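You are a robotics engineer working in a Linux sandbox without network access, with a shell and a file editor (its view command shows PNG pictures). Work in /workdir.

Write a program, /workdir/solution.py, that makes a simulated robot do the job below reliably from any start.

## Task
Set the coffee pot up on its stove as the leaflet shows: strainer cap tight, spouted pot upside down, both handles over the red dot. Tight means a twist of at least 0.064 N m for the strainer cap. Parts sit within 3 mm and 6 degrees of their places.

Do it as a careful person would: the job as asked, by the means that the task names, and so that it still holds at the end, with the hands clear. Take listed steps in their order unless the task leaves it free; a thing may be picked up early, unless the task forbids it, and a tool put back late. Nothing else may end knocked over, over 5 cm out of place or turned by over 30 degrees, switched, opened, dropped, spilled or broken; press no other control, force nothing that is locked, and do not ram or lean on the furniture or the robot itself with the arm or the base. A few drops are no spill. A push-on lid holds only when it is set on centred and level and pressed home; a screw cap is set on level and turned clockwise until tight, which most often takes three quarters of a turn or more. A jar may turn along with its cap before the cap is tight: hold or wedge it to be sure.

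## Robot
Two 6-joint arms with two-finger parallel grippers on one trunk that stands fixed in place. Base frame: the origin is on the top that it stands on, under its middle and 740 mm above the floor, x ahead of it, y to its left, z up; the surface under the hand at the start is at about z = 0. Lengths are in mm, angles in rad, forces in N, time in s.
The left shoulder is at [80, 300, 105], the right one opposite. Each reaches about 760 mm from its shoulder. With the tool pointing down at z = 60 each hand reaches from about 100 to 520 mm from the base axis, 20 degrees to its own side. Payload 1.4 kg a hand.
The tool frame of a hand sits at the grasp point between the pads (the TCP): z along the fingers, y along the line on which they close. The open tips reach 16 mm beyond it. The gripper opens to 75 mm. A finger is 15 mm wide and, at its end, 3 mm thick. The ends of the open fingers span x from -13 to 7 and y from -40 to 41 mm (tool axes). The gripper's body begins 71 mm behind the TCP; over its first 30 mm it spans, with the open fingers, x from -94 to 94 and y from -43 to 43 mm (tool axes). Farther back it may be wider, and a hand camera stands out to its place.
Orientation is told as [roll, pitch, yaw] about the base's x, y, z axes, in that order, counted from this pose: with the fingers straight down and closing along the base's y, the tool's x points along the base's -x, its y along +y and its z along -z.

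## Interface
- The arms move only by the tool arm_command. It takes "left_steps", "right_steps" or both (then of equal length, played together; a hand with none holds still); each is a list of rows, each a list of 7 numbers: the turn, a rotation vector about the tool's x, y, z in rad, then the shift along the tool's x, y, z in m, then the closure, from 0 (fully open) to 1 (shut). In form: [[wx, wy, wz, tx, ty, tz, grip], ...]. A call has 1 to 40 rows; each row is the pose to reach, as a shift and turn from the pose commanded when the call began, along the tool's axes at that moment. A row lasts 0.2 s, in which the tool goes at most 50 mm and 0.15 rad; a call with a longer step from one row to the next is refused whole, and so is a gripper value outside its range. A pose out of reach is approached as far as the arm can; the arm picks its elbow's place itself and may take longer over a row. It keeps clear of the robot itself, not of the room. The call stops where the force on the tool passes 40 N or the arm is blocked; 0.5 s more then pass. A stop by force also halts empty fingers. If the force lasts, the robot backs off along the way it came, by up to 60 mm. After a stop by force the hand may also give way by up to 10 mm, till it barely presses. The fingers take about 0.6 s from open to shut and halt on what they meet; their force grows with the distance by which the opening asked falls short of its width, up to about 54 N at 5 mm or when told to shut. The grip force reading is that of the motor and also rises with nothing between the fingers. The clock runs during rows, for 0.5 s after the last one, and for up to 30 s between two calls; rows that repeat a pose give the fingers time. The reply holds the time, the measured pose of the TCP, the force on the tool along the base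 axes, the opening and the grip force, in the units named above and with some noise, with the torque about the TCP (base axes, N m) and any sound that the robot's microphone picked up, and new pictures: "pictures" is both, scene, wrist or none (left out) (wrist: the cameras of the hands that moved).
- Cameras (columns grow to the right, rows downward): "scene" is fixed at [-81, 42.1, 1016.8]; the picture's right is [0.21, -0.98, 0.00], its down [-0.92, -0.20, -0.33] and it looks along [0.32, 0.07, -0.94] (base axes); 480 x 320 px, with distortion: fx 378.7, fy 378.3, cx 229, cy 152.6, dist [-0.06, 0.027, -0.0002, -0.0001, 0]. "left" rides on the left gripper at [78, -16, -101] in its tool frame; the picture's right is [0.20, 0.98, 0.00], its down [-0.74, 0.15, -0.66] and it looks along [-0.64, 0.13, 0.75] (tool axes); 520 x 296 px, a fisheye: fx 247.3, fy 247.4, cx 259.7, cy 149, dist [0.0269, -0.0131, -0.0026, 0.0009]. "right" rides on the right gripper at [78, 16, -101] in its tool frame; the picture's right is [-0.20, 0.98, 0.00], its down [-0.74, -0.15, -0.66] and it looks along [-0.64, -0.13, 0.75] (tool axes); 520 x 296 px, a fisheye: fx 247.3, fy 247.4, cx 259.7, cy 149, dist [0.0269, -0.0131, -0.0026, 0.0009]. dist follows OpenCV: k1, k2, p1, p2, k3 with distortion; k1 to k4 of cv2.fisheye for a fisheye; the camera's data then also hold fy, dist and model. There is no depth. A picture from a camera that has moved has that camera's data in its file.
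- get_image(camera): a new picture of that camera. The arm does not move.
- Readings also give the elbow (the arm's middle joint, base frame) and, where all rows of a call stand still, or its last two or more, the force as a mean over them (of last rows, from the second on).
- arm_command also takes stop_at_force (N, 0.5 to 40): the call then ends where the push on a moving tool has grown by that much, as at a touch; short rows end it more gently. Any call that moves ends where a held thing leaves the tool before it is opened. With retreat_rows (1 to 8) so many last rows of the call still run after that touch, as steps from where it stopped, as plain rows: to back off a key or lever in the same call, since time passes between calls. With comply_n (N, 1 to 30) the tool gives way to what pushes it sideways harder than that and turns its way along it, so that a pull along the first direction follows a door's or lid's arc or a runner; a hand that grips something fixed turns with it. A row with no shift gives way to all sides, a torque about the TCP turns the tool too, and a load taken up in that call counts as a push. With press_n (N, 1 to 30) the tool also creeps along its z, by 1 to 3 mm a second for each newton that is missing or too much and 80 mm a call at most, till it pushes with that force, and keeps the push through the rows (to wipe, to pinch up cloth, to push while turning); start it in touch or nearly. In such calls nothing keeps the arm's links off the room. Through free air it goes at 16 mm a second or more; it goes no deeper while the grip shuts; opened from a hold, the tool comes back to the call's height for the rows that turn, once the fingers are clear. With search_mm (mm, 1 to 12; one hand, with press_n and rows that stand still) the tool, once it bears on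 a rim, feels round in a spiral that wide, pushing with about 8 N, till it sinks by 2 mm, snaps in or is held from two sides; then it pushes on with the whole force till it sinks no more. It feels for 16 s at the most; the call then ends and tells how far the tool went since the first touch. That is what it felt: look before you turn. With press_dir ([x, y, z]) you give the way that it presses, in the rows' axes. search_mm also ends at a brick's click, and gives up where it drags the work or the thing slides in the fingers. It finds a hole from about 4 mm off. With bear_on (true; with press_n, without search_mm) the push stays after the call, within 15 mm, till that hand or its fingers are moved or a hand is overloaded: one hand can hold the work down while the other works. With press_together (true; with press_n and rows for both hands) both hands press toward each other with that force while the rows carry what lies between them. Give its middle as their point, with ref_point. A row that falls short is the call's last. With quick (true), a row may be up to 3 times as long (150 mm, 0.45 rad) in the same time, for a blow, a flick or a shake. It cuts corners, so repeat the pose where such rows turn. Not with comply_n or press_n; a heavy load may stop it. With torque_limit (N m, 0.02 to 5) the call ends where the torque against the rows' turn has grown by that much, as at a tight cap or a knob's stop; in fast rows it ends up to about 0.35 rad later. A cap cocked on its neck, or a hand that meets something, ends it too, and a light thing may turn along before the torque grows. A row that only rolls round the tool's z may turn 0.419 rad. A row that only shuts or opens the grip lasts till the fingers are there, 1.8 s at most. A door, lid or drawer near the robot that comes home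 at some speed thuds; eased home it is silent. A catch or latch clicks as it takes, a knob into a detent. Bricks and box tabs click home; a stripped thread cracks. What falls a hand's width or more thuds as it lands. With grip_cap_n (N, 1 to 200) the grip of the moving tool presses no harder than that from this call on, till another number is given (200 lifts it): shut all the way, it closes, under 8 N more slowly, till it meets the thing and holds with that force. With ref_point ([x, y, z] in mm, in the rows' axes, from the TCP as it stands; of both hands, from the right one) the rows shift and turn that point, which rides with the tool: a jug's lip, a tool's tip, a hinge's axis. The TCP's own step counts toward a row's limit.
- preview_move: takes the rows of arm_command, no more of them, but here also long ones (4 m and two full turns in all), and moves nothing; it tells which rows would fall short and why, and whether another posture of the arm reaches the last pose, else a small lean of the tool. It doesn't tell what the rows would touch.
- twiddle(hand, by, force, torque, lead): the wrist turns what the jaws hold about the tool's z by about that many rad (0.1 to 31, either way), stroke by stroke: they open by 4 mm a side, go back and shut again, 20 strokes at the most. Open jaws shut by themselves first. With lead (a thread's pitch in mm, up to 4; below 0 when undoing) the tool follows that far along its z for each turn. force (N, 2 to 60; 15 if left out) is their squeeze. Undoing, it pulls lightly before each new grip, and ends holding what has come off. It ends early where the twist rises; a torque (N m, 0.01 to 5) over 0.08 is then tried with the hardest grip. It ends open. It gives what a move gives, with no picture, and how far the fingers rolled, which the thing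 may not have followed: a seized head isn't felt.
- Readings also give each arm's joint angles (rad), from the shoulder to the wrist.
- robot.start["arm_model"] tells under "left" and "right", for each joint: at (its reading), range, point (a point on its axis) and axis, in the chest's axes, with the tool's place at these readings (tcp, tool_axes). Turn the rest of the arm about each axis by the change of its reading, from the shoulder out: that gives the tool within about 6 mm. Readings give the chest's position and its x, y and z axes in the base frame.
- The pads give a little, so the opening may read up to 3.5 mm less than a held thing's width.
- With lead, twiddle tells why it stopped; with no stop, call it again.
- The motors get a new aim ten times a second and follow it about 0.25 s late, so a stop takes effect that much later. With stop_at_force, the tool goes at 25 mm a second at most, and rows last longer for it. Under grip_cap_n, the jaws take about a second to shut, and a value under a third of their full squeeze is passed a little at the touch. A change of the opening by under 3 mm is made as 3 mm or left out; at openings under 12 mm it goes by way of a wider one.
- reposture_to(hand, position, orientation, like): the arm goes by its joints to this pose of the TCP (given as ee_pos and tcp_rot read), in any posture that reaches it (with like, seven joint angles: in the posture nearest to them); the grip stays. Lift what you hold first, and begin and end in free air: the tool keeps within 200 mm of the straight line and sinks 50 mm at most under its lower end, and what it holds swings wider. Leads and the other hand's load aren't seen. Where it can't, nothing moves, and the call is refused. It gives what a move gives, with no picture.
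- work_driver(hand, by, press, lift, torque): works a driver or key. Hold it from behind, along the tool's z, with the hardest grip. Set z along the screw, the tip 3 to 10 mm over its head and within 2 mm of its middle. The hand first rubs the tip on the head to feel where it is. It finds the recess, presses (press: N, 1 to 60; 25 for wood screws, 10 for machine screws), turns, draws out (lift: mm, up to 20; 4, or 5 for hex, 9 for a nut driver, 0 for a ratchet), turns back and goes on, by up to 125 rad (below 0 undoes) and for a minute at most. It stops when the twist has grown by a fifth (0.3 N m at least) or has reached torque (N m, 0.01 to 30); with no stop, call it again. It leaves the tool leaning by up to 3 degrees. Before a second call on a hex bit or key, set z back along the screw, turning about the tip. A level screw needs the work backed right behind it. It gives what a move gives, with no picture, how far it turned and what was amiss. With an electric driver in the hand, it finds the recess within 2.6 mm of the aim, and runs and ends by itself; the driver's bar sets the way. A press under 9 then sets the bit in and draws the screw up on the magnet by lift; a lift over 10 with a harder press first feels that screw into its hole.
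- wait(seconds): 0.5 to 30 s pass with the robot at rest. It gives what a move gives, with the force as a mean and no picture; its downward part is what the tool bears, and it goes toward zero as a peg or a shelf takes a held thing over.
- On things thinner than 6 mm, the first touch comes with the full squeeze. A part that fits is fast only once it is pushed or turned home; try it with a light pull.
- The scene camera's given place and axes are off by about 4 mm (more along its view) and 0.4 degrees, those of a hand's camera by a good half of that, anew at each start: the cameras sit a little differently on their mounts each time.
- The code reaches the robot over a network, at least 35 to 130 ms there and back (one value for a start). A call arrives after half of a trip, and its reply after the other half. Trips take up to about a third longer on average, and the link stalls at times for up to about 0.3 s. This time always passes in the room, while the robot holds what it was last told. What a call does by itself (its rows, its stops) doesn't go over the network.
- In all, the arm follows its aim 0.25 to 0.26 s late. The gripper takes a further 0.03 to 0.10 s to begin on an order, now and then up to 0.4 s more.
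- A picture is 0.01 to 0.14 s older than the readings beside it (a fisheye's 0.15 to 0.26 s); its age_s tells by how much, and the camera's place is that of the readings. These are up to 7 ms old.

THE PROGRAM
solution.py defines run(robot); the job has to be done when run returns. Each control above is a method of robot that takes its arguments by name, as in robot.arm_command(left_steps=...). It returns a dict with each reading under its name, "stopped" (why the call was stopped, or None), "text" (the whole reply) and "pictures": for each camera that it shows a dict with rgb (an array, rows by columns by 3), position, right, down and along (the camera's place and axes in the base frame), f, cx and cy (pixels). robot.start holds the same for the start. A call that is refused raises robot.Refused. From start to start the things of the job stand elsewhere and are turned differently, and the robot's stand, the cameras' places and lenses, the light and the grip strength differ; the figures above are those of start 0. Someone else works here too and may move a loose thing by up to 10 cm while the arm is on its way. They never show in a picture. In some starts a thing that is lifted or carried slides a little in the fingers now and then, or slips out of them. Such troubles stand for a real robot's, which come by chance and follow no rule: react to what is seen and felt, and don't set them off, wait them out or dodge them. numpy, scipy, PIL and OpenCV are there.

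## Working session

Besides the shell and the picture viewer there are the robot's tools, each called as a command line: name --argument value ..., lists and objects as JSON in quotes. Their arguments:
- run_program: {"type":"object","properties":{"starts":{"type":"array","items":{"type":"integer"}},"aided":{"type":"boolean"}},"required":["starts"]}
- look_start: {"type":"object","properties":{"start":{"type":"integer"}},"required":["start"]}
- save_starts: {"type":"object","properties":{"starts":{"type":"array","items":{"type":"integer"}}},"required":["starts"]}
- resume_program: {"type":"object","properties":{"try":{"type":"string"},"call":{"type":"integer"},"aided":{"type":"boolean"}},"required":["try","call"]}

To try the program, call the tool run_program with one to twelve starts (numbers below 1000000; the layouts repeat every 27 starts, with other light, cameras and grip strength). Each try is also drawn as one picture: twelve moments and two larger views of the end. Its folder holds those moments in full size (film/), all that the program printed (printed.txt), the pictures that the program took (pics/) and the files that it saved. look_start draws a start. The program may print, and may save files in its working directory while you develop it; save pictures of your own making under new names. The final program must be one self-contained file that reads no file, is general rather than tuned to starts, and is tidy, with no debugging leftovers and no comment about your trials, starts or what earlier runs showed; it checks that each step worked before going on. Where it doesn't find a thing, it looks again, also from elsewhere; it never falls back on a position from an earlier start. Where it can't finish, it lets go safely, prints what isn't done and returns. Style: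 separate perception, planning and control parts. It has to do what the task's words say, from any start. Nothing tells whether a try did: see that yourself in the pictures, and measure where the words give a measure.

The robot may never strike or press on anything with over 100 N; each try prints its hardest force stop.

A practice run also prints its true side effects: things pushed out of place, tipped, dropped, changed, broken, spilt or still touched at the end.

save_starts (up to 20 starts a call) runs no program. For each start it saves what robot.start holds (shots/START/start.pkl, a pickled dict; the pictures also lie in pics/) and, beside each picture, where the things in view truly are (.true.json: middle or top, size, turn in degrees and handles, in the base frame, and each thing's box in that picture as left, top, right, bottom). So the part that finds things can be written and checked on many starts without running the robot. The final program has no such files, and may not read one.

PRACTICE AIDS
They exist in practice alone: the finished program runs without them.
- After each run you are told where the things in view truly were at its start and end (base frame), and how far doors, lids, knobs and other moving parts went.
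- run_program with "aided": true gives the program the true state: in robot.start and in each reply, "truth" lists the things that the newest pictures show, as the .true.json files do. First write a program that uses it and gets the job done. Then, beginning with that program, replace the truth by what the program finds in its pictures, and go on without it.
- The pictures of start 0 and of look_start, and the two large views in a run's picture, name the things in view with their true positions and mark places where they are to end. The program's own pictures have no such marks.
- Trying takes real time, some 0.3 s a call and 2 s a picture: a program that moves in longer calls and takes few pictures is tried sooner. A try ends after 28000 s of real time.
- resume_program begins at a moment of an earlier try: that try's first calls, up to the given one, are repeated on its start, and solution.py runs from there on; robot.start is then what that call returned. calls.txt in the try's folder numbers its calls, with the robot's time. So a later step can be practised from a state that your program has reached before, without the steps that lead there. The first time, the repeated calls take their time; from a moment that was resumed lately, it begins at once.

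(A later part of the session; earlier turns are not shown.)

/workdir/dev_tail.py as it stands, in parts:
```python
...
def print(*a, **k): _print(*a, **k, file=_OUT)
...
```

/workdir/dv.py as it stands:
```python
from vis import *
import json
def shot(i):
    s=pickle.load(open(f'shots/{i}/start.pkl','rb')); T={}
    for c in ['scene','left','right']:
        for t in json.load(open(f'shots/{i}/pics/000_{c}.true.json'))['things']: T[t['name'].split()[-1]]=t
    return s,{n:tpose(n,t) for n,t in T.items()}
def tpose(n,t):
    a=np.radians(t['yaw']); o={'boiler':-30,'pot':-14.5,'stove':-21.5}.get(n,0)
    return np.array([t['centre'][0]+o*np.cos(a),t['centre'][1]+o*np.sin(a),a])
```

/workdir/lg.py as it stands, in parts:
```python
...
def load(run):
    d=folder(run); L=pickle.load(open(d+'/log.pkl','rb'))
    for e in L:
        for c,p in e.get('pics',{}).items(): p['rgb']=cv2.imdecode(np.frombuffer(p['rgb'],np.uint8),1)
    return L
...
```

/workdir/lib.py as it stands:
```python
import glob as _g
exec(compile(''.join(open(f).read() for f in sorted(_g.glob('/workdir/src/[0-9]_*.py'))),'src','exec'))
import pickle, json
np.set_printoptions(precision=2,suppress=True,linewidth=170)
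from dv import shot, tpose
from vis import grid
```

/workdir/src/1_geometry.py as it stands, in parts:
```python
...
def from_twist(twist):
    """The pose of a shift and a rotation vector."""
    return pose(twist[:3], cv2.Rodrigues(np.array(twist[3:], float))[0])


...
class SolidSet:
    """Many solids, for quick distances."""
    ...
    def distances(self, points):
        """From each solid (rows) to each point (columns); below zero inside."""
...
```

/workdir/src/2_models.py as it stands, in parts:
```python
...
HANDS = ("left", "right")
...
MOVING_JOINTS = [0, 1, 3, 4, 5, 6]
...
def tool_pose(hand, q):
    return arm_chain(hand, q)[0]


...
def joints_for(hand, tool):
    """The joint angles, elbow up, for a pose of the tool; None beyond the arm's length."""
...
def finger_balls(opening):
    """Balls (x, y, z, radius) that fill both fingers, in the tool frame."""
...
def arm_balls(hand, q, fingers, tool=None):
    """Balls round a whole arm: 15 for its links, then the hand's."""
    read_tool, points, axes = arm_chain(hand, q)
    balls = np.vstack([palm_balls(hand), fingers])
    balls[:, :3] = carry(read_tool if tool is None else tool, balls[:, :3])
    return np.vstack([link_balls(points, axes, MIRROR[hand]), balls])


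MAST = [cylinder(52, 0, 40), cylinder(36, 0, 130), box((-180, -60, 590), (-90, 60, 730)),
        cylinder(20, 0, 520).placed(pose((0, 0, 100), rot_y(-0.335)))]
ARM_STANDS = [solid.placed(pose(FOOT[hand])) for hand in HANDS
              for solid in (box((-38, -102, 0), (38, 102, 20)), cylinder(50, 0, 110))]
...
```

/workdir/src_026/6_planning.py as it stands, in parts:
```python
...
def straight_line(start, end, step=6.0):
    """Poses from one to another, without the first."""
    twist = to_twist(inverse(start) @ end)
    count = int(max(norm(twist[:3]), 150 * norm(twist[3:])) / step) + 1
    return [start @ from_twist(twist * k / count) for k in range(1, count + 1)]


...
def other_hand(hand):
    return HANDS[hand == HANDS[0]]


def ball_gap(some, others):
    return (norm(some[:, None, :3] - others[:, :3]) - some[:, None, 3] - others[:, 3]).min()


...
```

```bash
cd /workdir && cat > t_keep.py <<'E'
from lib import *
import re,collections
P=pickle.load(open('runs/027_start4/probe.pkl','rb'))
print(collections.Counter(re.sub(r'^.*\(row \d+: ','',t).split(';')[0] for h,T,t in P))
free=[];hit=[]
for h,T,t in P:
    m=re.search(r'\(row (\d+): ([^;]*)',t)
    if not m: free+=[(h,x) for x in T[7:]]; continue
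    k=int(m.group(1))-1
    if 'meet' in m.group(2): hit.append((h,T[k],m.group(2),k,t)); free+=[(h,x) for x in T[7:k]]
    else: free+=[(h,x) for x in T[7:k]]
print(len(free),len(hit))
sol=SolidSet(MAST+ARM_STANDS)
def gaps(h,T):
    q=joints_for(h,T)
    if q is None: return None
    b=arm_balls(h,q,finger_balls(75),T); d=sol.distances(b[2:,:3])-b[2:,3]
    i,j=np.unravel_index(d.argmin(),d.shape)
    return d.min(),i,j+2,ball_gap(b[:7],b[13:]),q
for h,T,w,k,t in hit:
    g=gaps(h,T); print(h[0],k,w[15:],T[:3,3].round(0),'gap %.0f solid %d ball %d self %.0f'%g[:4] if g else None, g[4] if g else '', t.split(';')[1][:30])
F=[gaps(h,T) for h,T in free]; F=[f for f in F if f]
for s in range(8):
    x=sorted((f[0],f[2]) for f in F if f[1]==s); print(s,len(x),[(round(a),b) for a,b in x[:8]])
print(sorted(round(f[3]) for f in F)[:10])
E
python3 t_keep.py
```

```text
Counter({'every row is in reach': 406, 'joint 4 at its end (1 is at the shoulder)': 359, "the arm would meet the robot's body": 87, 'the arm would meet the other arm': 21, 'joint 4, 6 at its end (1 is at the shoulder)': 15, 'joint 6 at its end (1 is at the shoulder)': 12})
4709 108
l 14 eet the robot's body [226. 401.  35.] gap -1 solid 4 ball 27 self 38 [-1.085 -0.545  2.71   0.681  0.709 -1.189]  short by 13.0 mm and 0.035 ra
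l 15 eet the robot's body [ 87. 153.  45.] gap 25 solid 1 ball 108 self -7 [ 1.447 -0.205  2.343  1.055  1.58  -0.172]  short by 6.0 mm and 0.017 rad
l 15 eet the robot's body [ -6. 187.  55.] gap 19 solid 4 ball 29 self 24 [ 1.888 -0.399  2.424  1.123  1.566  0.665]  short by 26.0 mm and 0.122 ra
l 12 eet the other arm [ 112. -163.  125.] gap 44 solid 5 ball 2 self 185 [1.538 0.57  1.108 1.124 1.989 0.854]  short by 37.0 mm and 0.07 rad
l 11 eet the robot's body [ 52.  15. 108.] gap -19 solid 1 ball 40 self 86 [ 1.554 -0.209  2.101  0.795  1.414 -0.31 ]  short by 14.0 mm and 0.052 ra
l 11 eet the other arm [  45. -156.   84.] gap 20 solid 1 ball 27 self 145 [ 1.603  0.65   1.114  1.095  1.54  -0.104]  short by 65.0 mm and 0.14 rad
l 11 eet the robot's body [ 56.  72. 121.] gap -21 solid 3 ball 27 self 99 [ 1.533 -0.17   1.975  1.391  1.742  1.885]  short by 27.0 mm and 0.105 ra
l 13 eet the robot's body [110. 169. 107.] gap 15 solid 5 ball 27 self -5 [ 0.889 -0.872  2.44   1.14   1.133 -0.742]  short by 10.0 mm and 0.035 ra
l 13 eet the other arm [  56. -152.  166.] gap 6 solid 3 ball 27 self 191 [1.623 0.355 1.302 0.93  1.768 0.306]  short by 50.0 mm and 0.105 ra
l 15 eet the robot's body [190. 193.  25.] gap -0 solid 5 ball 27 self -11 [ 0.692 -0.416  2.541  0.791  1.457 -0.457]  short by 15.0 mm and 0.017 ra
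l 15 eet the robot's body [152. 335. 100.] gap 16 solid 5 ball 86 self -1 [-0.663 -0.935  2.435  1.328  1.208 -0.83 ]  short by 17.0 mm and 0.035 ra
l 14 eet the robot's body [ 23.  57. 133.] gap -12 solid 1 ball 32 self 123 [ 1.976 -0.293  2.082  1.089  2.174  1.127]  short by 22.0 mm and 0.087 ra
l 15 eet the robot's body [-56.  66. 173.] gap 17 solid 3 ball 29 self 61 [ 2.073 -0.68   2.3    0.63   1.659  0.071]  short by 31.0 mm and 5.603 ra
l 15 eet the robot's body [180. 454.  91.] gap 12 solid 5 ball 27 self -8 [-0.941 -0.655  2.441  0.825  1.505 -0.111]  short by 11.0 mm and 0.052 ra
l 12 eet the other arm [ 136. -192.  195.] gap 49 solid 5 ball 2 self 205 [1.471 0.397 1.208 0.801 1.794 0.24 ]  short by 13.0 mm and 0.017 ra
l 15 eet the robot's body [123. 249. 109.] gap 4 solid 5 ball 56 self -7 [ 0.679 -0.833  2.357  1.42   1.4   -0.707]  short by 15.0 mm and 0.017 ra
l 15 eet the robot's body [ 64. 158.  54.] gap 19 solid 4 ball 29 self 22 [ 1.243 -0.374  2.42   1.125  1.531  0.938]  short by 20.0 mm and 0.087 ra
l 13 eet the robot's body [-62. -47. 217.] gap -38 solid 3 ball 16 self 163 [1.97  0.016 1.517 1.01  1.786 0.302]  short by 53.0 mm and 0.14 rad
l 12 eet the robot's body [ -5. -85. 137.] gap -16 solid 3 ball 25 self 184 [1.798 0.038 1.832 0.634 1.786 0.281]  short by 17.0 mm and 0.035 ra
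l 14 eet the robot's body [239. 384.  84.] gap 10 solid 5 ball 27 self -1 [-0.217 -0.97   2.687  0.626  1.915  0.318]  short by 5.0 mm and 0.017 rad
l 15 eet the other arm [  91. -150.  129.] gap 43 solid 5 ball 2 self 171 [1.545 0.63  0.966 1.325 1.899 0.963]  short by 39.0 mm and 0.087 ra
l 12 eet the robot's body [ 50.  99. 124.] gap -8 solid 3 ball 108 self 43 [ 1.678 -0.001  1.857  1.4    1.591 -0.178]  short by 24.0 mm and 0.105 ra
l 15 eet the robot's body [ 59. 148.  37.] gap 11 solid 4 ball 39 self 18 [ 1.824 -0.484  2.536  1.054  2.043  1.491]  short by 20.0 mm and 0.07 rad
l 15 eet the robot's body [135. 223.  94.] gap 13 solid 5 ball 77 self 1 [ 0.291 -0.439  2.339  1.384  1.437  0.751]  short by 5.0 mm and 0.017 rad
l 13 eet the other arm [ 103. -142.  181.] gap 40 solid 3 ball 27 self 175 [1.567 0.487 1.02  1.269 2.013 0.842]  short by 43.0 mm and 0.105 ra
l 15 eet the robot's body [ 47. 126.  27.] gap 31 solid 1 ball 98 self 27 [ 2.096 -0.572  2.685  0.785  2.274  1.205]  short by 6.0 mm and 0.017 rad
l 15 eet the robot's body [126. 186.  43.] gap 9 solid 4 ball 33 self 7 [ 0.579 -0.404  2.509  1.113  1.44   1.043]  short by 5.0 mm and 0.017 rad
l 10 eet the other arm [ 106. -198.  116.] gap 23 solid 7 ball 34 self 215 [1.542 0.441 1.431 0.601 1.85  0.335]  short by 34.0 mm and 0.07 rad
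l 13 eet the robot's body [ 19. 104.  63.] gap -5 solid 1 ball 98 self 56 [ 1.792 -0.349  2.346  0.897  1.726  0.549]  short by 15.0 mm and 0.052 ra
l 14 eet the robot's body [36. 49. 75.] gap -15 solid 3 ball 98 self 39 [ 1.642 -0.366  2.359  0.64   1.505 -0.118]  short by 27.0 mm and 0.105 ra
l 10 eet the robot's body [102.  56. 106.] gap -10 solid 3 ball 14 self 110 [ 1.83  -0.192  2.187  1.097  2.469  1.507]  short by 13.0 mm and 0.052 ra
l 15 eet the robot's body [164. 346.  53.] gap 14 solid 5 ball 27 self -3 [-0.338 -0.64   2.525  1.116  1.467 -0.633]  short by 8.0 mm and 0.017 rad
l 10 eet the other arm [ 138. -153.  134.] gap 40 solid 5 ball 2 self 160 [1.549 0.719 0.842 1.481 2.23  1.41 ]  short by 39.0 mm and 0.087 ra
l 15 eet the robot's body [  67. -130.  142.] gap -13 solid 3 ball 27 self 208 [1.678 0.218 1.613 0.734 2.039 0.607]  short by 18.0 mm and 0.035 ra
l 14 eet the robot's body [232. 281. 135.] gap 20 solid 5 ball 2 self -4 [ 0.012 -0.876  2.382  0.97   1.422 -0.186]  short by 7.0 mm and 0.017 rad
l 12 eet the robot's body [34. 69. 80.] gap -12 solid 1 ball 80 self 99 [ 1.885 -0.306  2.279  0.921  2.075  1.089]  short by 10.0 mm and 0.035 ra
l 15 eet the robot's body [141. 221.  86.] gap 10 solid 5 ball 87 self -5 [ 0.888 -0.676  2.405  1.359  1.903  1.41 ]  short by 11.0 mm and 0.017 ra
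l 11 eet the robot's body [ 48.  63. 102.] gap -6 solid 1 ball 84 self 106 [ 1.899 -0.27   2.183  1.061  2.211  1.293]  short by 16.0 mm and 0.07 rad
l 15 eet the robot's body [ 27. 164.  41.] gap 12 solid 5 ball 117 self 1 [ 2.3   -0.657  2.632  1.068  2.223  1.409]  short by 27.0 mm and 0.122 ra
l 11 eet the robot's body [ 56. -19.  89.] gap -16 solid 1 ball 86 self 107 [1.56  0.375 1.524 1.265 1.567 0.15 ]  short by 14.0 mm and 0.035 ra
l 12 eet the robot's body [203. 322. 101.] gap 20 solid 5 ball 27 self -6 [-0.339 -0.814  2.433  1.094  1.263 -0.586]  short by 15.0 mm and 0.035 ra
l 15 eet the robot's body [122. 115.  98.] gap 10 solid 5 ball 27 self -3 [ 0.973 -0.765  2.506  0.815  1.106 -0.594]  short by 4.0 mm and 0.017 rad
l 15 eet the robot's body [159. 342.  73.] gap 1 solid 5 ball 95 self -12 [-0.739 -0.667  2.467  1.332  1.616  1.363]  short by 17.0 mm and 0.035 ra
l 14 eet the robot's body [ 33. -73. 187.] gap 22 solid 3 ball 106 self 117 [ 1.625  0.282  1.246  1.291  1.432 -0.392]  short by 35.0 mm and 5.201 ra
l 15 eet the robot's body [ 98. 183.  21.] gap 2 solid 4 ball 57 self -5 [ 1.41  -0.68   2.673  0.991  1.916  1.132]  short by 23.0 mm and 0.07 rad
l 11 eet the robot's body [  58. -146.   91.] gap -28 solid 1 ball 27 self 229 [1.693 0.179 1.963 0.203 1.989 0.378]  short by 56.0 mm and 0.122 ra
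l 15 eet the robot's body [226. 395.  55.] gap 1 solid 5 ball 27 self -11 [-0.504 -0.573  2.528  0.738  1.614  0.09 ]  short by 16.0 mm and 0.052 ra
l 12 eet the robot's body [ -6. -29. 126.] gap -15 solid 3 ball 15 self 104 [1.76  0.354 1.395 1.328 1.577 0.089]  short by 29.0 mm and 0.087 ra
l 10 eet the robot's body [ 99. -76. 159.] gap -12 solid 3 ball 27 self 182 [1.598 0.228 1.46  1.17  2.085 1.035]  short by 7.0 mm and 0.017 rad
l 13 eet the other arm [ 120. -184.  141.] gap 36 solid 5 ball 2 self 76 [ 1.444  0.899  0.446  1.471  1.529 -0.122]  short by 17.0 mm and 0.035 ra
l 10 eet the robot's body [110. -81. 100.] gap -11 solid 3 ball 27 self 198 [1.516 0.147 1.806 0.719 1.885 0.547]  short by 6.0 mm and 0.017 rad
l 15 eet the robot's body [  13. -123.  160.] gap -12 solid 3 ball 12 self 206 [1.872 0.205 1.6   0.78  2.254 0.792]  short by 19.0 mm and 0.052 ra
l 13 eet the other arm [  72. -101.  146.] gap 0 solid 3 ball 27 self 148 [1.539 0.473 1.137 1.326 1.716 0.608]  short by 19.0 mm and 0.052 ra
l 15 eet the robot's body [ 82.   4. 109.] gap -9 solid 1 ball 86 self 134 [ 1.769 -0.319  2.311  0.539  2.236  0.723]  short by 3.0 mm and 0.017 rad
l 13 eet the other arm [  48. -134.  185.] gap 56 solid 5 ball 2 self 201 [ 1.511  0.131  1.594  0.686  1.256 -0.333]  short by 38.0 mm and 4.66 rad
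l 11 eet the robot's body [ 43. -56. 103.] gap -9 solid 1 ball 76 self 136 [ 1.614  0.238  1.634  1.009  1.477 -0.338]  short by 44.0 mm and 5.236 ra
l 15 eet the robot's body [65. 62. 38.] gap -14 solid 1 ball 98 self 53 [ 1.669 -0.451  2.588  0.447  1.846  0.411]  short by 13.0 mm and 0.052 ra
l 12 eet the robot's body [40. 38. 84.] gap -27 solid 1 ball 62 self 119 [ 1.792 -0.256  2.235  0.792  1.985  0.804]  short by 28.0 mm and 0.105 ra
l 15 eet the robot's body [215. 322.  34.] gap 6 solid 5 ball 27 self -11 [-0.152 -0.323  2.448  0.917  1.577  0.067]  short by 10.0 mm and 0.017 ra
l 12 eet the robot's body [-11. -53. 143.] gap -31 solid 3 ball 15 self 164 [ 1.827 -0.002  1.811  0.791  1.786  0.342]  short by 20.0 mm and 0.052 ra
r 14 eet the other arm [110. 162.  94.] gap 41 solid 7 ball 2 self 141 [ 1.456  0.704  0.98   1.205  1.42  -0.529]  short by 33.0 mm and 4.573 ra
r 15 eet the robot's body [ 157. -367.   51.] gap 7 solid 7 ball 106 self -7 [-0.756 -0.603  2.521  1.155  1.692  1.052]  short by 17.0 mm and 0.052 ra
r 15 eet the robot's body [ 57. -68.  99.] gap -9 solid 3 ball 99 self 54 [ 1.588 -0.148  2.048  1.061  1.558 -0.071]  short by 6.0 mm and 0.017 rad
r 15 eet the robot's body [ 131. -202.   63.] gap 2 solid 7 ball 107 self -11 [ 0.513 -0.703  2.535  1.252  1.015 -1.46 ]  short by 19.0 mm and 5.882 ra
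r 12 eet the robot's body [ 38. -87.  79.] gap -17 solid 3 ball 99 self 59 [ 1.637 -0.105  2.098  1.08   1.589  0.259]  short by 12.0 mm and 0.052 ra
r 13 eet the robot's body [ 80. 132. 116.] gap -21 solid 1 ball 27 self 223 [1.611 0.128 1.875 0.395 1.881 0.321]  short by 18.0 mm and 0.035 ra
r 9 eet the robot's body [141. -13. 134.] gap -16 solid 1 ball 27 self 158 [ 1.631 -0.1    1.999  1.011  2.427  1.268]  short by 8.0 mm and 0.017 rad
r 13 eet the robot's body [ 12. -70.  89.] gap 19 solid 1 ball 78 self 18 [ 1.715 -0.555  2.443  0.645  1.435 -0.192]  short by 29.0 mm and 5.428 ra
r 13 eet the robot's body [ 49. -64.  63.] gap -18 solid 1 ball 89 self 67 [ 1.69  -0.333  2.361  0.722  1.797  0.497]  short by 9.0 mm and 0.035 rad
r 15 eet the other arm [192. 192. 172.] gap 40 solid 7 ball 2 self 177 [1.418 0.729 0.704 1.25  2.092 0.789]  short by 4.0 mm and 0.0 rad
r 15 eet the robot's body [ 196. -313.   40.] gap -6 solid 7 ball 27 self -9 [-0.204 -0.704  2.613  0.951  1.312 -0.723]  short by 18.0 mm and 0.017 ra
r 15 eet the robot's body [ 118. -169.   91.] gap 1 solid 7 ball 27 self -9 [ 1.357 -0.948  2.529  1.017  1.851  0.43 ]  short by 9.0 mm and 0.035 rad
r 15 eet the robot's body [ 173. -246.   57.] gap 13 solid 7 ball 107 self -1 [ 0.55  -0.585  2.488  1.176  1.406 -1.208]  short by 7.0 mm and 0.0 rad
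r 15 eet the robot's body [ 135. -395.   57.] gap 3 solid 7 ball 106 self -10 [-0.584 -0.634  2.519  1.26   2.054  1.576]  short by 20.0 mm and 0.087 ra
r 12 eet the robot's body [ 26. -60.  68.] gap -27 solid 1 ball 95 self 115 [ 1.709 -0.109  2.134  1.049  1.815  1.303]  short by 29.0 mm and 0.105 ra
r 14 eet the robot's body [   3. -117.  130.] gap -4 solid 3 ball 99 self 91 [ 1.702 -0.114  1.933  1.394  1.523  0.595]  short by 3.0 mm and 0.017 rad
r 11 eet the robot's body [46. 57. 97.] gap -32 solid 3 ball 27 self 180 [1.565 0.351 1.506 1.196 1.682 0.896]  short by 44.0 mm and 0.122 ra
r 14 eet the robot's body [  6. 147.  56.] gap -21 solid 1 ball 27 self 214 [1.719 0.432 1.605 0.62  1.716 0.268]  short by 51.0 mm and 0.105 ra
r 14 eet the robot's body [ 70.   4. 213.] gap 40 solid 3 ball 29 self 124 [ 1.37  -0.322  1.884  0.885  1.144 -0.461]  short by 24.0 mm and 4.66 rad
r 15 eet the robot's body [ 164. -268.   48.] gap 4 solid 7 ball 117 self -8 [ 0.288 -0.74   2.578  1.118  1.375 -0.804]  short by 15.0 mm and 0.0 rad
r 14 eet the robot's body [ 113. -156.  141.] gap 14 solid 7 ball 27 self -11 [ 0.62  -0.94   2.402  1.169  0.836 -0.874]  short by 17.0 mm and 0.07 rad
r 15 eet the robot's body [ 177. -289.   44.] gap 7 solid 7 ball 107 self -6 [ 0.672 -0.411  2.534  1.151  1.749 -0.928]  short by 12.0 mm and 0.017 ra
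r 15 eet the robot's body [ 127. -195.   69.] gap 10 solid 7 ball 27 self 1 [ 0.89  -0.76   2.512  1.122  1.307 -0.76 ]  short by 6.0 mm and 0.017 rad
r 14 eet the robot's body [  85. -142.   76.] gap 10 solid 7 ball 27 self -1 [ 1.25  -0.69   2.484  0.989  1.244 -0.708]  short by 22.0 mm and 6.074 ra
r 14 eet the robot's body [ 183. -332.  113.] gap 18 solid 7 ball 2 self -4 [-0.575 -0.905  2.412  1.21   1.159 -0.726]  short by 14.0 mm and 0.035 ra
r 12 eet the other arm [127. 198. 110.] gap 46 solid 7 ball 2 self 211 [ 1.338  0.503  1.356  0.684  1.13  -0.56 ]  short by 39.0 mm and 4.311 ra
r 14 eet the robot's body [ 30. -71. 140.] gap -16 solid 3 ball 109 self 58 [ 1.705 -0.166  1.9    1.217  1.55  -0.107]  short by 23.0 mm and 0.105 ra
r 15 eet the robot's body [ 182. -263.   57.] gap 4 solid 7 ball 116 self -9 [ 0.981 -0.472  2.531  1.365  2.298  1.983]  short by 13.0 mm and 0.0 rad
r 15 eet the robot's body [ 179. -244.   51.] gap 11 solid 7 ball 116 self -2 [ 0.674 -0.638  2.542  1.139  2.004  1.337]  short by 7.0 mm and 0.0 rad
r 15 eet the robot's body [ 62. -42.  87.] gap -15 solid 1 ball 79 self 71 [ 1.576 -0.034  1.996  1.011  1.535 -0.207]  short by 11.0 mm and 0.035 ra
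r 14 eet the robot's body [ 191. -295.   42.] gap 13 solid 7 ball 116 self -1 [ 0.522 -0.474  2.544  1.243  2.181  1.865]  short by 6.0 mm and 0.0 rad
r 15 eet the robot's body [ 133. -171.  119.] gap 27 solid 7 ball 2 self -11 [ 0.979 -0.763  2.34   1.121  1.425 -0.297]  short by 7.0 mm and 0.017 rad
r 13 eet the other arm [ 89. 179.  77.] gap 20 solid 1 ball 27 self 207 [1.566 0.524 1.392 0.746 1.859 0.501]  short by 37.0 mm and 0.07 rad
r 14 eet the robot's body [ 20. -91.  46.] gap 0 solid 0 ball 39 self 71 [ 1.317 -0.193  2.403  0.958  1.268  1.482]  short by 14.0 mm and 0.052 ra
r 14 eet the robot's body [ 215. -265.   94.] gap 1 solid 7 ball 27 self -10 [-0.384 -0.866  2.562  1.065  0.787 -1.056]  short by 16.0 mm and 0.0 rad
r 13 eet the robot's body [ 86.   5. 184.] gap -10 solid 3 ball 27 self 159 [1.528 0.094 1.472 1.435 1.882 1.139]  short by 8.0 mm and 0.017 rad
r 12 eet the robot's body [ 35. -10. 202.] gap -11 solid 3 ball 107 self 158 [ 1.942 -0.306  1.917  0.971  2.265  0.796]  short by 16.0 mm and 0.052 ra
r 14 eet the robot's body [  93. -142.   32.] gap 19 solid 7 ball 27 self 8 [ 1.443 -0.331  2.458  0.915  1.508 -0.559]  short by 24.0 mm and 5.794 ra
r 10 eet the robot's body [110. -66. 119.] gap -17 solid 3 ball 27 self 117 [ 1.61  -0.058  1.929  1.425  2.175  1.837]  short by 21.0 mm and 0.087 ra
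r 12 eet the other arm [ 55. 117. 190.] gap 55 solid 7 ball 2 self 177 [ 1.512  0.177  1.455  0.908  1.298 -0.374]  short by 39.0 mm and 4.573 ra
r 15 eet the robot's body [ 179. -253.   42.] gap 7 solid 7 ball 116 self -6 [ 0.618 -0.662  2.585  1.105  2.001  1.303]  short by 13.0 mm and 0.0 rad
r 13 eet the robot's body [ 179. -161.   60.] gap 47 solid 7 ball 2 self 50 [ 0.701 -0.426  2.409  1.009  1.157 -1.212]  short by 19.0 mm and 5.515 ra
r 10 eet the other arm [103. 189. 117.] gap 40 solid 5 ball 47 self 156 [1.487 0.651 1.007 1.046 1.591 0.043]  short by 27.0 mm and 0.052 ra
r 15 eet the other arm [  3. 155. 203.] gap 47 solid 3 ball 27 self 176 [ 1.641  0.324  1.231  0.943  1.342 -0.293]  short by 43.0 mm and 5.515 ra
r 13 eet the other arm [ 94. 167. 200.] gap 33 solid 3 ball 27 self 206 [1.584 0.276 1.357 0.78  1.905 0.351]  short by 24.0 mm and 0.052 ra
r 14 eet the other arm [ 94. 141. 142.] gap 41 solid 7 ball 2 self 153 [1.515 0.675 0.829 1.476 1.847 1.032]  short by 28.0 mm and 0.07 rad
r 15 eet the robot's body [ -31. -144.   74.] gap -11 solid 1 ball 109 self 66 [ 1.767 -0.139  2.209  1.197  1.417  0.885]  short by 5.0 mm and 0.017 rad
r 10 eet the other arm [108. 161. 140.] gap 43 solid 7 ball 2 self 154 [1.49  0.594 0.994 1.183 1.736 0.399]  short by 21.0 mm and 0.052 ra
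0 7 [(12, np.int64(27)), (13, np.int64(33)), (35, np.int64(27)), (47, np.int64(27)), (48, np.int64(97)), (49, np.int64(96)), (50, np.int64(27))]
1 313 [(-26, np.int64(27)), (-15, np.int64(99)), (-13, np.int64(27)), (-12, np.int64(27)), (-12, np.int64(27)), (-10, np.int64(27)), (-9, np.int64(27)), (-9, np.int64(27))]
2 0 []
3 97 [(-22, np.int64(15)), (-12, np.int64(17)), (-9, np.int64(27)), (-3, np.int64(27)), (-1, np.int64(27)), (0, np.int64(102)), (1, np.int64(27)), (1, np.int64(27))]
4 15 [(14, np.int64(27)), (19, np.int64(45)), (26, np.int64(32)), (27, np.int64(33)), (27, np.int64(33)), (28, np.int64(32)), (31, np.int64(33)), (33, np.int64(27))]
5 2081 [(2, np.int64(2)), (4, np.int64(27)), (5, np.int64(2)), (7, np.int64(27)), (9, np.int64(2)), (10, np.int64(27)), (11, np.int64(2)), (12, np.int64(2))]
6 16 [(14, np.int64(32)), (17, np.int64(32)), (18, np.int64(44)), (23, np.int64(38)), (30, np.int64(32)), (32, np.int64(28)), (34, np.int64(32)), (34, np.int64(32))]
7 2173 [(1, np.int64(27)), (5, np.int64(27)), (5, np.int64(27)), (6, np.int64(27)), (7, np.int64(27)), (8, np.int64(27)), (9, np.int64(27)), (11, np.int64(27))]
[-10, -8, -8, -7, -6, -6, -6, -5, -5, -5]
```

```bash
cd /workdir && cat > t_keep2.py <<'E'
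from lib import *
import re,collections
P=pickle.load(open('runs/027_start4/probe.pkl','rb'))
L=pickle.load(open('runs/027_start4/log.pkl','rb'))
r=[e for e in L if 'reply' in e][-1]['reply']
Q={h:np.array(r[h+'_joint angles'])[MOVING_JOINTS] for h in HANDS}; print(Q)
OB={h:arm_balls(h,Q[h],finger_balls(75)) for h in HANDS}
sol=SolidSet(MAST); st=SolidSet(ARM_STANDS)
def gaps(h,T):
    q=joints_for(h,T)
    if q is None: return np.full(4,999.)
    b=arm_balls(h,q,finger_balls(75),T)
    return np.array([(sol.distances(b[2:,:3])-b[2:,3]).min(),(st.distances(b[13:,:3])-b[13:,3]).min(),ball_gap(b[:7],b[13:]),ball_gap(b[2:],OB[other_hand(h)])])
F=[];H=[]
for h,T,t in P:
    m=re.search(r'\(row (\d+): ([^;]*)',t)
    k=int(m.group(1))-1 if m else 16
    F+=[gaps(h,x) for x in T[7:k]]
    if m and 'meet' in m.group(2):
        H.append((m.group(2)[19:],np.min([gaps(h,x) for x in straight_line(T[k-1],T[k])],0),T[k][:3,3]))
F=np.array(F)
print('free minima',np.sort(F,0)[[0,3,10,30]].round(0))
for w,g,p in H:
    if 'other' in w or (g[0]>0 and g[2]>0): print(w,g.round(0),p.round(0))
print('F3',gaps('left',tool_pose('left',np.array([1.517,.42,1.237,1.208,1.986,.869]))),tool_pose('left',np.array([1.517,.42,1.237,1.208,1.986,.869]))[:3,3])
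E
python3 t_keep2.py; grep -n "out of reach" -r runs/026_start4/log.txt | head -3; python3 - <<'E'
import pickle,numpy as np
L=pickle.load(open('/workdir/runs/026_start4/log.pkl','rb'))
x=[e for e in L if 'reply' in e and 'out of reach' in e['reply'].get('text','')]
print(len(x))
for e in x[:2]: print(e['n'],e['where'],e['reply']['text'][:330].replace('\n',' | '),e['reply']['left_joint angles'],e['reply']['right_joint angles'],e['reply']['left_ee_pos'])
E
```

```text
{'left': array([-1.197, -0.34 ,  1.682,  1.295,  1.576, -0.002]), 'right': array([-1.199, -0.337,  1.681,  1.293,  1.574, -0.002])}
free minima [[-26.   1. -10.   3.]
 [-13.   5.  -7.   9.]
 [ -9.  11.  -4.  22.]
 [ -0.  18.   0.  42.]]
the robot's body [139.  -1.  38. 328.] [226. 401.  35.]
the robot's body [ 22.  19.  24. 244.] [ -6. 187.  55.]
the other arm [ 58.  54. 184. -17.] [ 112. -163.  125.]
the other arm [ 20.  45. 134. -25.] [  45. -156.   84.]
the other arm [  6.  85. 191.  -3.] [  56. -152.  166.]
the robot's body [ 15.  76.  60. 219.] [-56.  66. 173.]
the other arm [ 81.  83. 205.   3.] [ 136. -192.  195.]
the robot's body [ 70.  19.  22. 271.] [ 64. 158.  54.]
the other arm [ 59.  62. 171. -21.] [  91. -150.  129.]
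the robot's body [ 52.  11.  18. 264.] [ 59. 148.  37.]
the robot's body [163.  13.   1. 358.] [135. 223.  94.]
the other arm [ 40.  94. 175. -14.] [ 103. -142.  181.]
the robot's body [ 30.  31.  27. 298.] [ 47. 126.  27.]
the robot's body [104.   9.   7. 337.] [126. 186.  43.]
the other arm [ 32.  23. 213.  -9.] [ 106. -198.  116.]
the other arm [ 91.  75. 157. -23.] [ 138. -153.  134.]
the robot's body [ 50.  12.   1. 320.] [ 27. 164.  41.]
the robot's body [ 22. 164. 117.  34.] [ 33. -73. 187.]
the other arm [ 84.  60.  74. -17.] [ 120. -184.  141.]
the other arm [  0. 114. 148.  -1.] [  72. -101.  146.]
the other arm [ 61. 111. 201.  41.] [  48. -134.  185.]
the other arm [ 99.  62. 135.   8.] [110. 162.  94.]
the robot's body [ 15.  31.  18. 228.] [ 12. -70.  89.]
the other arm [111.  98. 177.  13.] [192. 192. 172.]
the robot's body [ 40. 147. 121. 149.] [ 70.   4. 213.]
the robot's body [116.  10.   1. 343.] [ 127. -195.   69.]
the other arm [124.  59. 209.  33.] [127. 198. 110.]
the other arm [ 20.  26. 205.  -4.] [ 89. 179.  77.]
the robot's body [  0.  57.  71. 250.] [ 20. -91.  46.]
the robot's body [ 39.  19.   8. 238.] [  93. -142.   32.]
the other arm [ 60. 129. 177.  41.] [ 55. 117. 190.]
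the robot's body [129.  54.  50. 347.] [ 179. -161.   60.]
the other arm [ 57.  40. 148. -14.] [103. 189. 117.]
the other arm [ 47. 103. 176.  -8.] [  3. 155. 203.]
the other arm [ 33.  95. 206.  -7.] [ 94. 167. 200.]
the other arm [ 64.  73. 153. -18.] [ 94. 141. 142.]
the other arm [ 50.  64. 152. -11.] [108. 161. 140.]
F3 [ 25.696 107.6   179.417   9.696] [ 118.599 -112.488  146.369]
49
149 turn<tighten<tighten_cap time_s: 362.5 | left_ee_pos: [118.5, -112.2, 146.7] | left_tcp_rot: [0.047, -0.492, -0.6] | left_wrist_force: [-1.7, -0.7, 22.8] | left_wrist_torque: [-0.1, -0.18, 0.1] | left_gripper_width: 49.5 | left_gripper_force: 54.8 | left_joint angles: [1.517, 0.419, 0.0, 1.237, 1.208, 1.986, 0.869] | left_elbow: [66.9, 173.2, 346.1] | left hand out of re [1.517, 0.419, 0.0, 1.237, 1.208, 1.986, 0.869] [-0.517, -0.353, 0.0, 1.679, 1.285, 1.555, 0.0] [118.5, -112.2, 146.7]
150 turn<tighten<tighten_cap time_s: 363.5 | left_ee_pos: [118.5, -112.4, 145.3] | left_tcp_rot: [0.051, -0.491, -0.602] | left_wrist_force: [-1.0, 0.4, 24.6] | left_wrist_torque: [-0.12, -0.12, 0.08] | left_gripper_width: 49.5 | left_gripper_force: 55.0 | left_joint angles: [1.517, 0.422, 0.0, 1.237, 1.208, 1.986, 0.869] | left_elbow: [67.0, 172.0, 345.9] | left hand out of [1.517, 0.422, 0.0, 1.237, 1.208, 1.986, 0.869] [-0.517, -0.353, 0.0, 1.679, 1.285, 1.555, 0.0] [118.5, -112.4, 145.3]
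```

```bash
cd /workdir && cat >> t_keep2.py <<'E'
print('-----')
L=pickle.load(open('/workdir/runs/026_start4/log.pkl','rb'))
for e in L:
    if 'reply' in e and 146<=e['n']<=150 and e['call']=='arm_command':
        c=e['cmd']['left']; rows=e['args']['left_steps']
        for row in (rows[0],rows[1],rows[-1]):
            T=c@from_twist(np.r_[np.array(row[3:6])*1000,row[:3]]); q=joints_for('left',T); b=arm_balls('left',q,finger_balls(50),T)
            d=sol.distances(b[2:,:3])-b[2:,3]; i,j=np.unravel_index(d.argmin(),d.shape)
            print(e['n'],T[:3,3].round(0),q,d.min().round(0),i,j+2,b[j+2].round(0))
        print([l for l in e['reply']['text'].splitlines() if 'reach' in l])
E
python3 t_keep2.py | sed -n '/-----/,$p'
```

```text
-----
146 [ 117. -118.  179.] [1.531 0.495 0.996 1.415 2.034 1.062] 47.0 3 27 [ -6. -82. 232.  24.]
146 [ 121. -117.  176.] [1.524 0.489 1.018 1.398 2.041 1.057] 47.0 3 27 [ -3. -82. 228.  24.]
146 [ 119. -119.  153.] [1.527 0.477 1.127 1.312 2.038 1.059] 46.0 3 27 [ -4. -84. 206.  24.]
[]
147 [ 118. -118.  153.] [1.528 0.479 1.125 1.315 2.037 1.059] 45.0 3 27 [ -5. -84. 206.  24.]
147 [ 118. -118.  153.] [1.528 0.479 1.125 1.315 2.037 1.059] 45.0 3 27 [ -5. -84. 206.  24.]
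147 [ 118. -118.  153.] [1.528 0.479 1.125 1.315 2.037 1.059] 45.0 3 27 [ -5. -84. 206.  24.]
[]
148 [ 118. -118.  153.] [1.528 0.477 1.125 1.316 2.037 1.058] 45.0 3 27 [ -5. -83. 206.  24.]
148 [ 118. -118.  153.] [1.528 0.477 1.125 1.316 2.037 1.058] 45.0 3 27 [ -5. -83. 206.  24.]
148 [ 118. -118.  153.] [1.528 0.477 1.125 1.316 2.037 1.058] 45.0 3 27 [ -5. -83. 206.  24.]
[]
149 [ 115. -113.  139.] [1.528 0.5   1.141 1.33  2.019 1.059] 41.0 3 27 [ -7. -81. 196.  24.]
149 [ 112. -107.  125.] [1.528 0.522 1.156 1.344 2.001 1.059] 36.0 3 27 [ -8. -78. 187.  24.]
149 [104. -60.  75.] [1.501 0.495 1.4   1.253 1.855 0.721] -15.0 3 27 [  5. -15. 161.  24.]
["left hand out of reach, approached as far as the arm can: row 10 (row 10: the arm would meet the robot's body; short by 4.0 mm and 0.07 rad)"]
150 [102. -60.  72.] [1.508 0.508 1.391 1.261 1.861 0.726] -17.0 3 27 [  3. -16. 158.  24.]
150 [105. -57.  74.] [1.496 0.478 1.427 1.23  1.837 0.657] -13.0 3 27 [ 10.  -7. 162.  24.]
150 [108. -46.  71.] [1.472 0.426 1.513 1.159 1.753 0.404] 13.0 1 27 [ 34.  22. 166.  24.]
["left hand out of reach, approached as far as the arm can: row 2 (row 2: the arm would meet the robot's body; short by 4.0 mm and 0.052 rad)"]
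```

```bash
cd /workdir && cat t_slip.py ed.py sm.py pl.sh dry.sh; sed -n 1,200p t_dry.py; cat lg.py
```

```text
from lg import *
for run in sys.argv[1:]:
    L=load(run); C=calls(L)
    for n,k in looks(L).items():
        if 'pics' not in C[n]: continue
        names=[x for x in k['first'] if k['before']['parent'].get(x) is not None]
        if not names: continue
        w,e,h,p=rebuild(L,n,'before'); T=truth(C[n])
        for name in names:
            f=e.fit_in_place(h,p,name)
            if f is None: continue
            if trust(f)<0.8:
                g=e.fit_in_place(h,p,name,SLIPPED)
                if trust(g)>max(trust(f)+.15,.6):
                    o=e.outline_of(name,p,f.pose); d=np.abs(o.trace(p,f.pose)[2]@to_twist(inverse(f.pose)@g.pose))[~o.is_faint]
                    t=to_twist(inverse(f.pose)@g.pose)
                    print(run,n,name,w.parent[name],'%.2f/%.0f %.2f/%.0f n%d'%(f.support,f.surprise,g.support,g.surprise,g.count),np.percentile(d,[50,80,95]).round(1),t[:3].round(1),np.degrees(t[3:]).round(0))
            if trust(f)>=.5: w.correct(name,(h,'camera'),f.pose,f.information,f.pull)
def sub(p,a,b,n=1):
    s=open(p).read(); assert s.count(a)>=1,(p,a); open(p,'w').write(s.replace(a,b) if n==0 else s.replace(a,b,n))
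def between(p,a,b,new):
    s=open(p).read(); i=s.index(a); j=s.index(b,i) if b else len(s); open(p,'w').write(s[:i]+new+s[j:])
G,M,P,T,EY,PL,C,J=['/workdir/src/'+n+'.py' for n in '1_geometry 2_models 3_perception 4_tracking 5_eyes 6_planning 7_control 8_job'.split()]
# summary of runs: python3 sm.py first [last]
import sys,glob,re,os
a=int(sys.argv[1]); b=int(sys.argv[2]) if len(sys.argv)>2 else 9999
for d in sorted(glob.glob('/workdir/runs/*_start*'),key=lambda d:int(d.split('/')[-1].split('_')[0])):
    n=int(d.split('/')[-1].split('_')[0])
    if not a<=n<=b: continue
    t=open(d+('/log.txt' if os.path.exists(d+'/log.txt') else '/printed.txt')).read().splitlines()
    print('==',d.split('/')[-1],'layout',int(d.split('start')[-1])%27,t[-1] if t else '')
    last=None;k=0
    for l in t:
        if re.search('TROUBLE|STOP/SOUND|REFUSED|Traceback|Error|Not done|may not',l):
            key=re.sub(r'#\d+','',l)
            if key!=last and k<14: print('   ',l[:190]); k+=1
            last=key
    print('    ',' '.join(l.replace('checkpoint ','').replace(' held','').replace(' lean ',':').replace(' merit ','/') for l in t if ' held ' in l and 'checkpoint' in l))
#!/bin/bash
# pl.sh RUN_START from to : print log lines
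r=${1%%_*}; s=${1##*_}; d=$(printf "/workdir/runs/%03d_start%s" $r $s); f=$d/log.txt; [ -f $f ] || f=$d/printed.txt
awk -v a=$2 -v b=$3 '{ if ($1 ~ /^#/) n=substr($1,2)+0; if (n>=a && n<=b && NF) print }' $f | sed 's/look_at_work/law/; s/  */ /g' | cut -c1-${4:-170}
export OMP_NUM_THREADS=1; a=("$@"); n=$(( (${#a[@]}+1)/2 ))
(python3 t_dry.py ${a[@]:0:$n} > v/d1.txt 2>&1 &  python3 t_dry.py ${a[@]:$n} > v/d2.txt 2>&1; wait); cat v/d1.txt v/d2.txt | grep -v '^ *$' | cut -c1-230
exec(open("lib.py").read())
import time,sys,os
def checkpoint(h,label,**k):
    if 'transfer' in k: t=k['transfer']; OUT.append('%s:%s%.2f/%.0f'%(label[:3],t.hand[0],to_polar('left',t.hold)[4],t.merit))
class R:
    Refused=KeyError
def follow(s,tools,speed,is_free=True,look=False):
    q=s.waypoints(tools); s.world.joints[s.hand]=q[-1]
def set_opening(s,o,rows=3,**k):
    n=s.world.held_by(s.hand) or ('cap' if o==PARTS['cap'].width-10 else None)
    s.eyes.opening[s.hand]=max(o,PARTS[n].width-1) if n else o; s.closure=1-o/75
def press(s,tools,push):
    s.world.joints[s.hand]=s.waypoints(tools)[-1]; return .22 if JOB.screwing.turned+.1>THREAD_ANGLE else .05
Arm.follow,Arm.set_opening,Arm.press_along,Arm.relax=follow,set_opening,press,lambda s:None
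def look(s,hand,*w):
    s.world.covariance*=0.01; return set(w)
Crew.look=look
Eyes.unevenness=lambda s,p,n:1.*(n=='boiler')
v0=Crew.view
def view(s,h,n,*a):
    r=v0(s,h,n,*a)
    if r is None: OUT.append('(noview %s %s)'%(h[0],n[:3]))
    return r
Crew.view=view
ps0=plan_stroke
def plan_stroke(e,p):
    s=ps0(e,p); OUT.append('[screw %s l%.2f %d]'%(s.hand[0],s.lean,len(s.yaws))); return s
r0=Space.route
def why(s,tool):
    q=s.joints(tool,-1); b=arm_balls(s.hand,q,s.fingers,tool); d=s.solids.distances(b[2:,:3])-s.berths-b[2:,3]; i,j=np.unravel_index(d.argmin(),d.shape)
    return '%s c%.0f (solid %d/%d at %s ball %d: %.0f)'%(to_polar(s.hand,tool)[:5].round(2),s.clearance(tool),i,len(d),s.solids.frames[i,:3,3].round(),j+2,d.min())
def route(s,a,b,m=ROUTE_MARGIN):
    try:
        t0=time.time(); r=r0(s,a,b,m)
        if time.time()-t0>.7: OUT.append('{%.1fs}'%(time.time()-t0))
        return r
    except Trouble:
        t='\n    route %s m%d %s -> %s\n'%(s.hand,m,why(s,a),why(s,b))
        if t not in OUT: OUT.append(t)
        raise
Space.route=route
def print2(*a):
    t='\n    !!'+' '.join(map(str,a))[:70]+'\n'
    if t not in OUT: OUT.append(t)
P=print; print=print2
for i in map(int,sys.argv[1:]):
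    s,T=shot(i); OUT=[]
    for k in (27,54):
        if os.path.exists(f'shots/{i+k}'): T={**shot(i+k)[1],**T}
    r=R(); r.start=s; JOB=job=Job(r); t0=time.time()
    pic=job.eyes.prepare('scene',s['pictures']['scene'])
    job.eyes.find_leaflet(pic); job.eyes.map_table(pic)
    for n in THINGS: job.world.put(n,None,upright(*T[n][:2],0,T[n][2]),on_table(1,.01))
    job.survey.scan_scene=lambda *a:None
    job.run()
    P('%2d st(%3d,%4d) %.0fs'%(i,*T['stove'][:2],time.time()-t0),{k:v.round(1).tolist() for k,v in T.items()} if os.environ.get('V') else '',' '.join(OUT),flush=True)
from lib import *
import glob,sys
def folder(run):
    a=str(run).split('_'); return glob.glob('/workdir/runs/%03d_start%s'%(int(a[0]),a[1] if len(a)>1 else '*'))[0]
def load(run):
    d=folder(run); L=pickle.load(open(d+'/log.pkl','rb'))
    for e in L:
        for c,p in e.get('pics',{}).items(): p['rgb']=cv2.imdecode(np.frombuffer(p['rgb'],np.uint8),1)
    return L
def calls(L): return {e['n']:e for e in L if 'reply' in e}
def looks(L): return {e['n']:e for e in L if e['call']=='look'}
def truth(e):
    out={}
    for t in e['reply'].get('truth') or []:
        n=t['name'].split()[-1]; out[n]=np.r_[tpose(n,t)[:2],t['foot_top_z'],t['yaw'],t['tilt']]
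    return out
def rebuild(L,n,which='after'):
    k=looks(L)[n]; w=World(); w.__dict__.update({a:(dict(b) if isinstance(b,dict) else b.copy()) for a,b in k['before'].items()})
    if which=='after': w.__dict__.update({a:dict(b) for a,b in k['after'].items()})
    e=Eyes(w); e.opening=dict(k['opening']); e.leaflet=k['leaflet']; h=k['hand']
    return w,e,h,e.prepare(h,calls(L)[n]['pics'][h])
def draw(L,n,scale=1,over=True):
    c=calls(L)[n]; im=cv2.resize(list(c['pics'].values())[0]['rgb'][...,::-1],None,fx=scale,fy=scale,interpolation=cv2.INTER_CUBIC).copy()
    if n in looks(L) and over:
        w,e,h,p=rebuild(L,n)
        for name in w.things():
            g=w.relative(name,(h,'camera'))[0]; o=e.outline_of(name,p,g)
            for u in p.pixels(carry(g,o.points)): cv2.circle(im,tuple(int(x) for x in ((u+.5)*scale-.5)*8),8 if scale>1 else 5,(0,255,0),-1,cv2.LINE_AA,3)
    cv2.putText(im,str(n),(40,20),0,.6,(255,0,255),2); return im
if __name__=='__main__':
    L=load(sys.argv[1]); ns=[int(x) for x in sys.argv[2].split(',')]; sc=float(sys.argv[3]) if len(sys.argv)>3 else 1
    for n in ns: print(n,{k:v.round(0).tolist() for k,v in truth(calls(L)[n]).items() if k!='leaflet'} if len(sys.argv)>4 else '')
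    cv2.imwrite('v/a.png',grid([draw(L,n,sc) for n in ns],3 if sc<=1 else 2))
```

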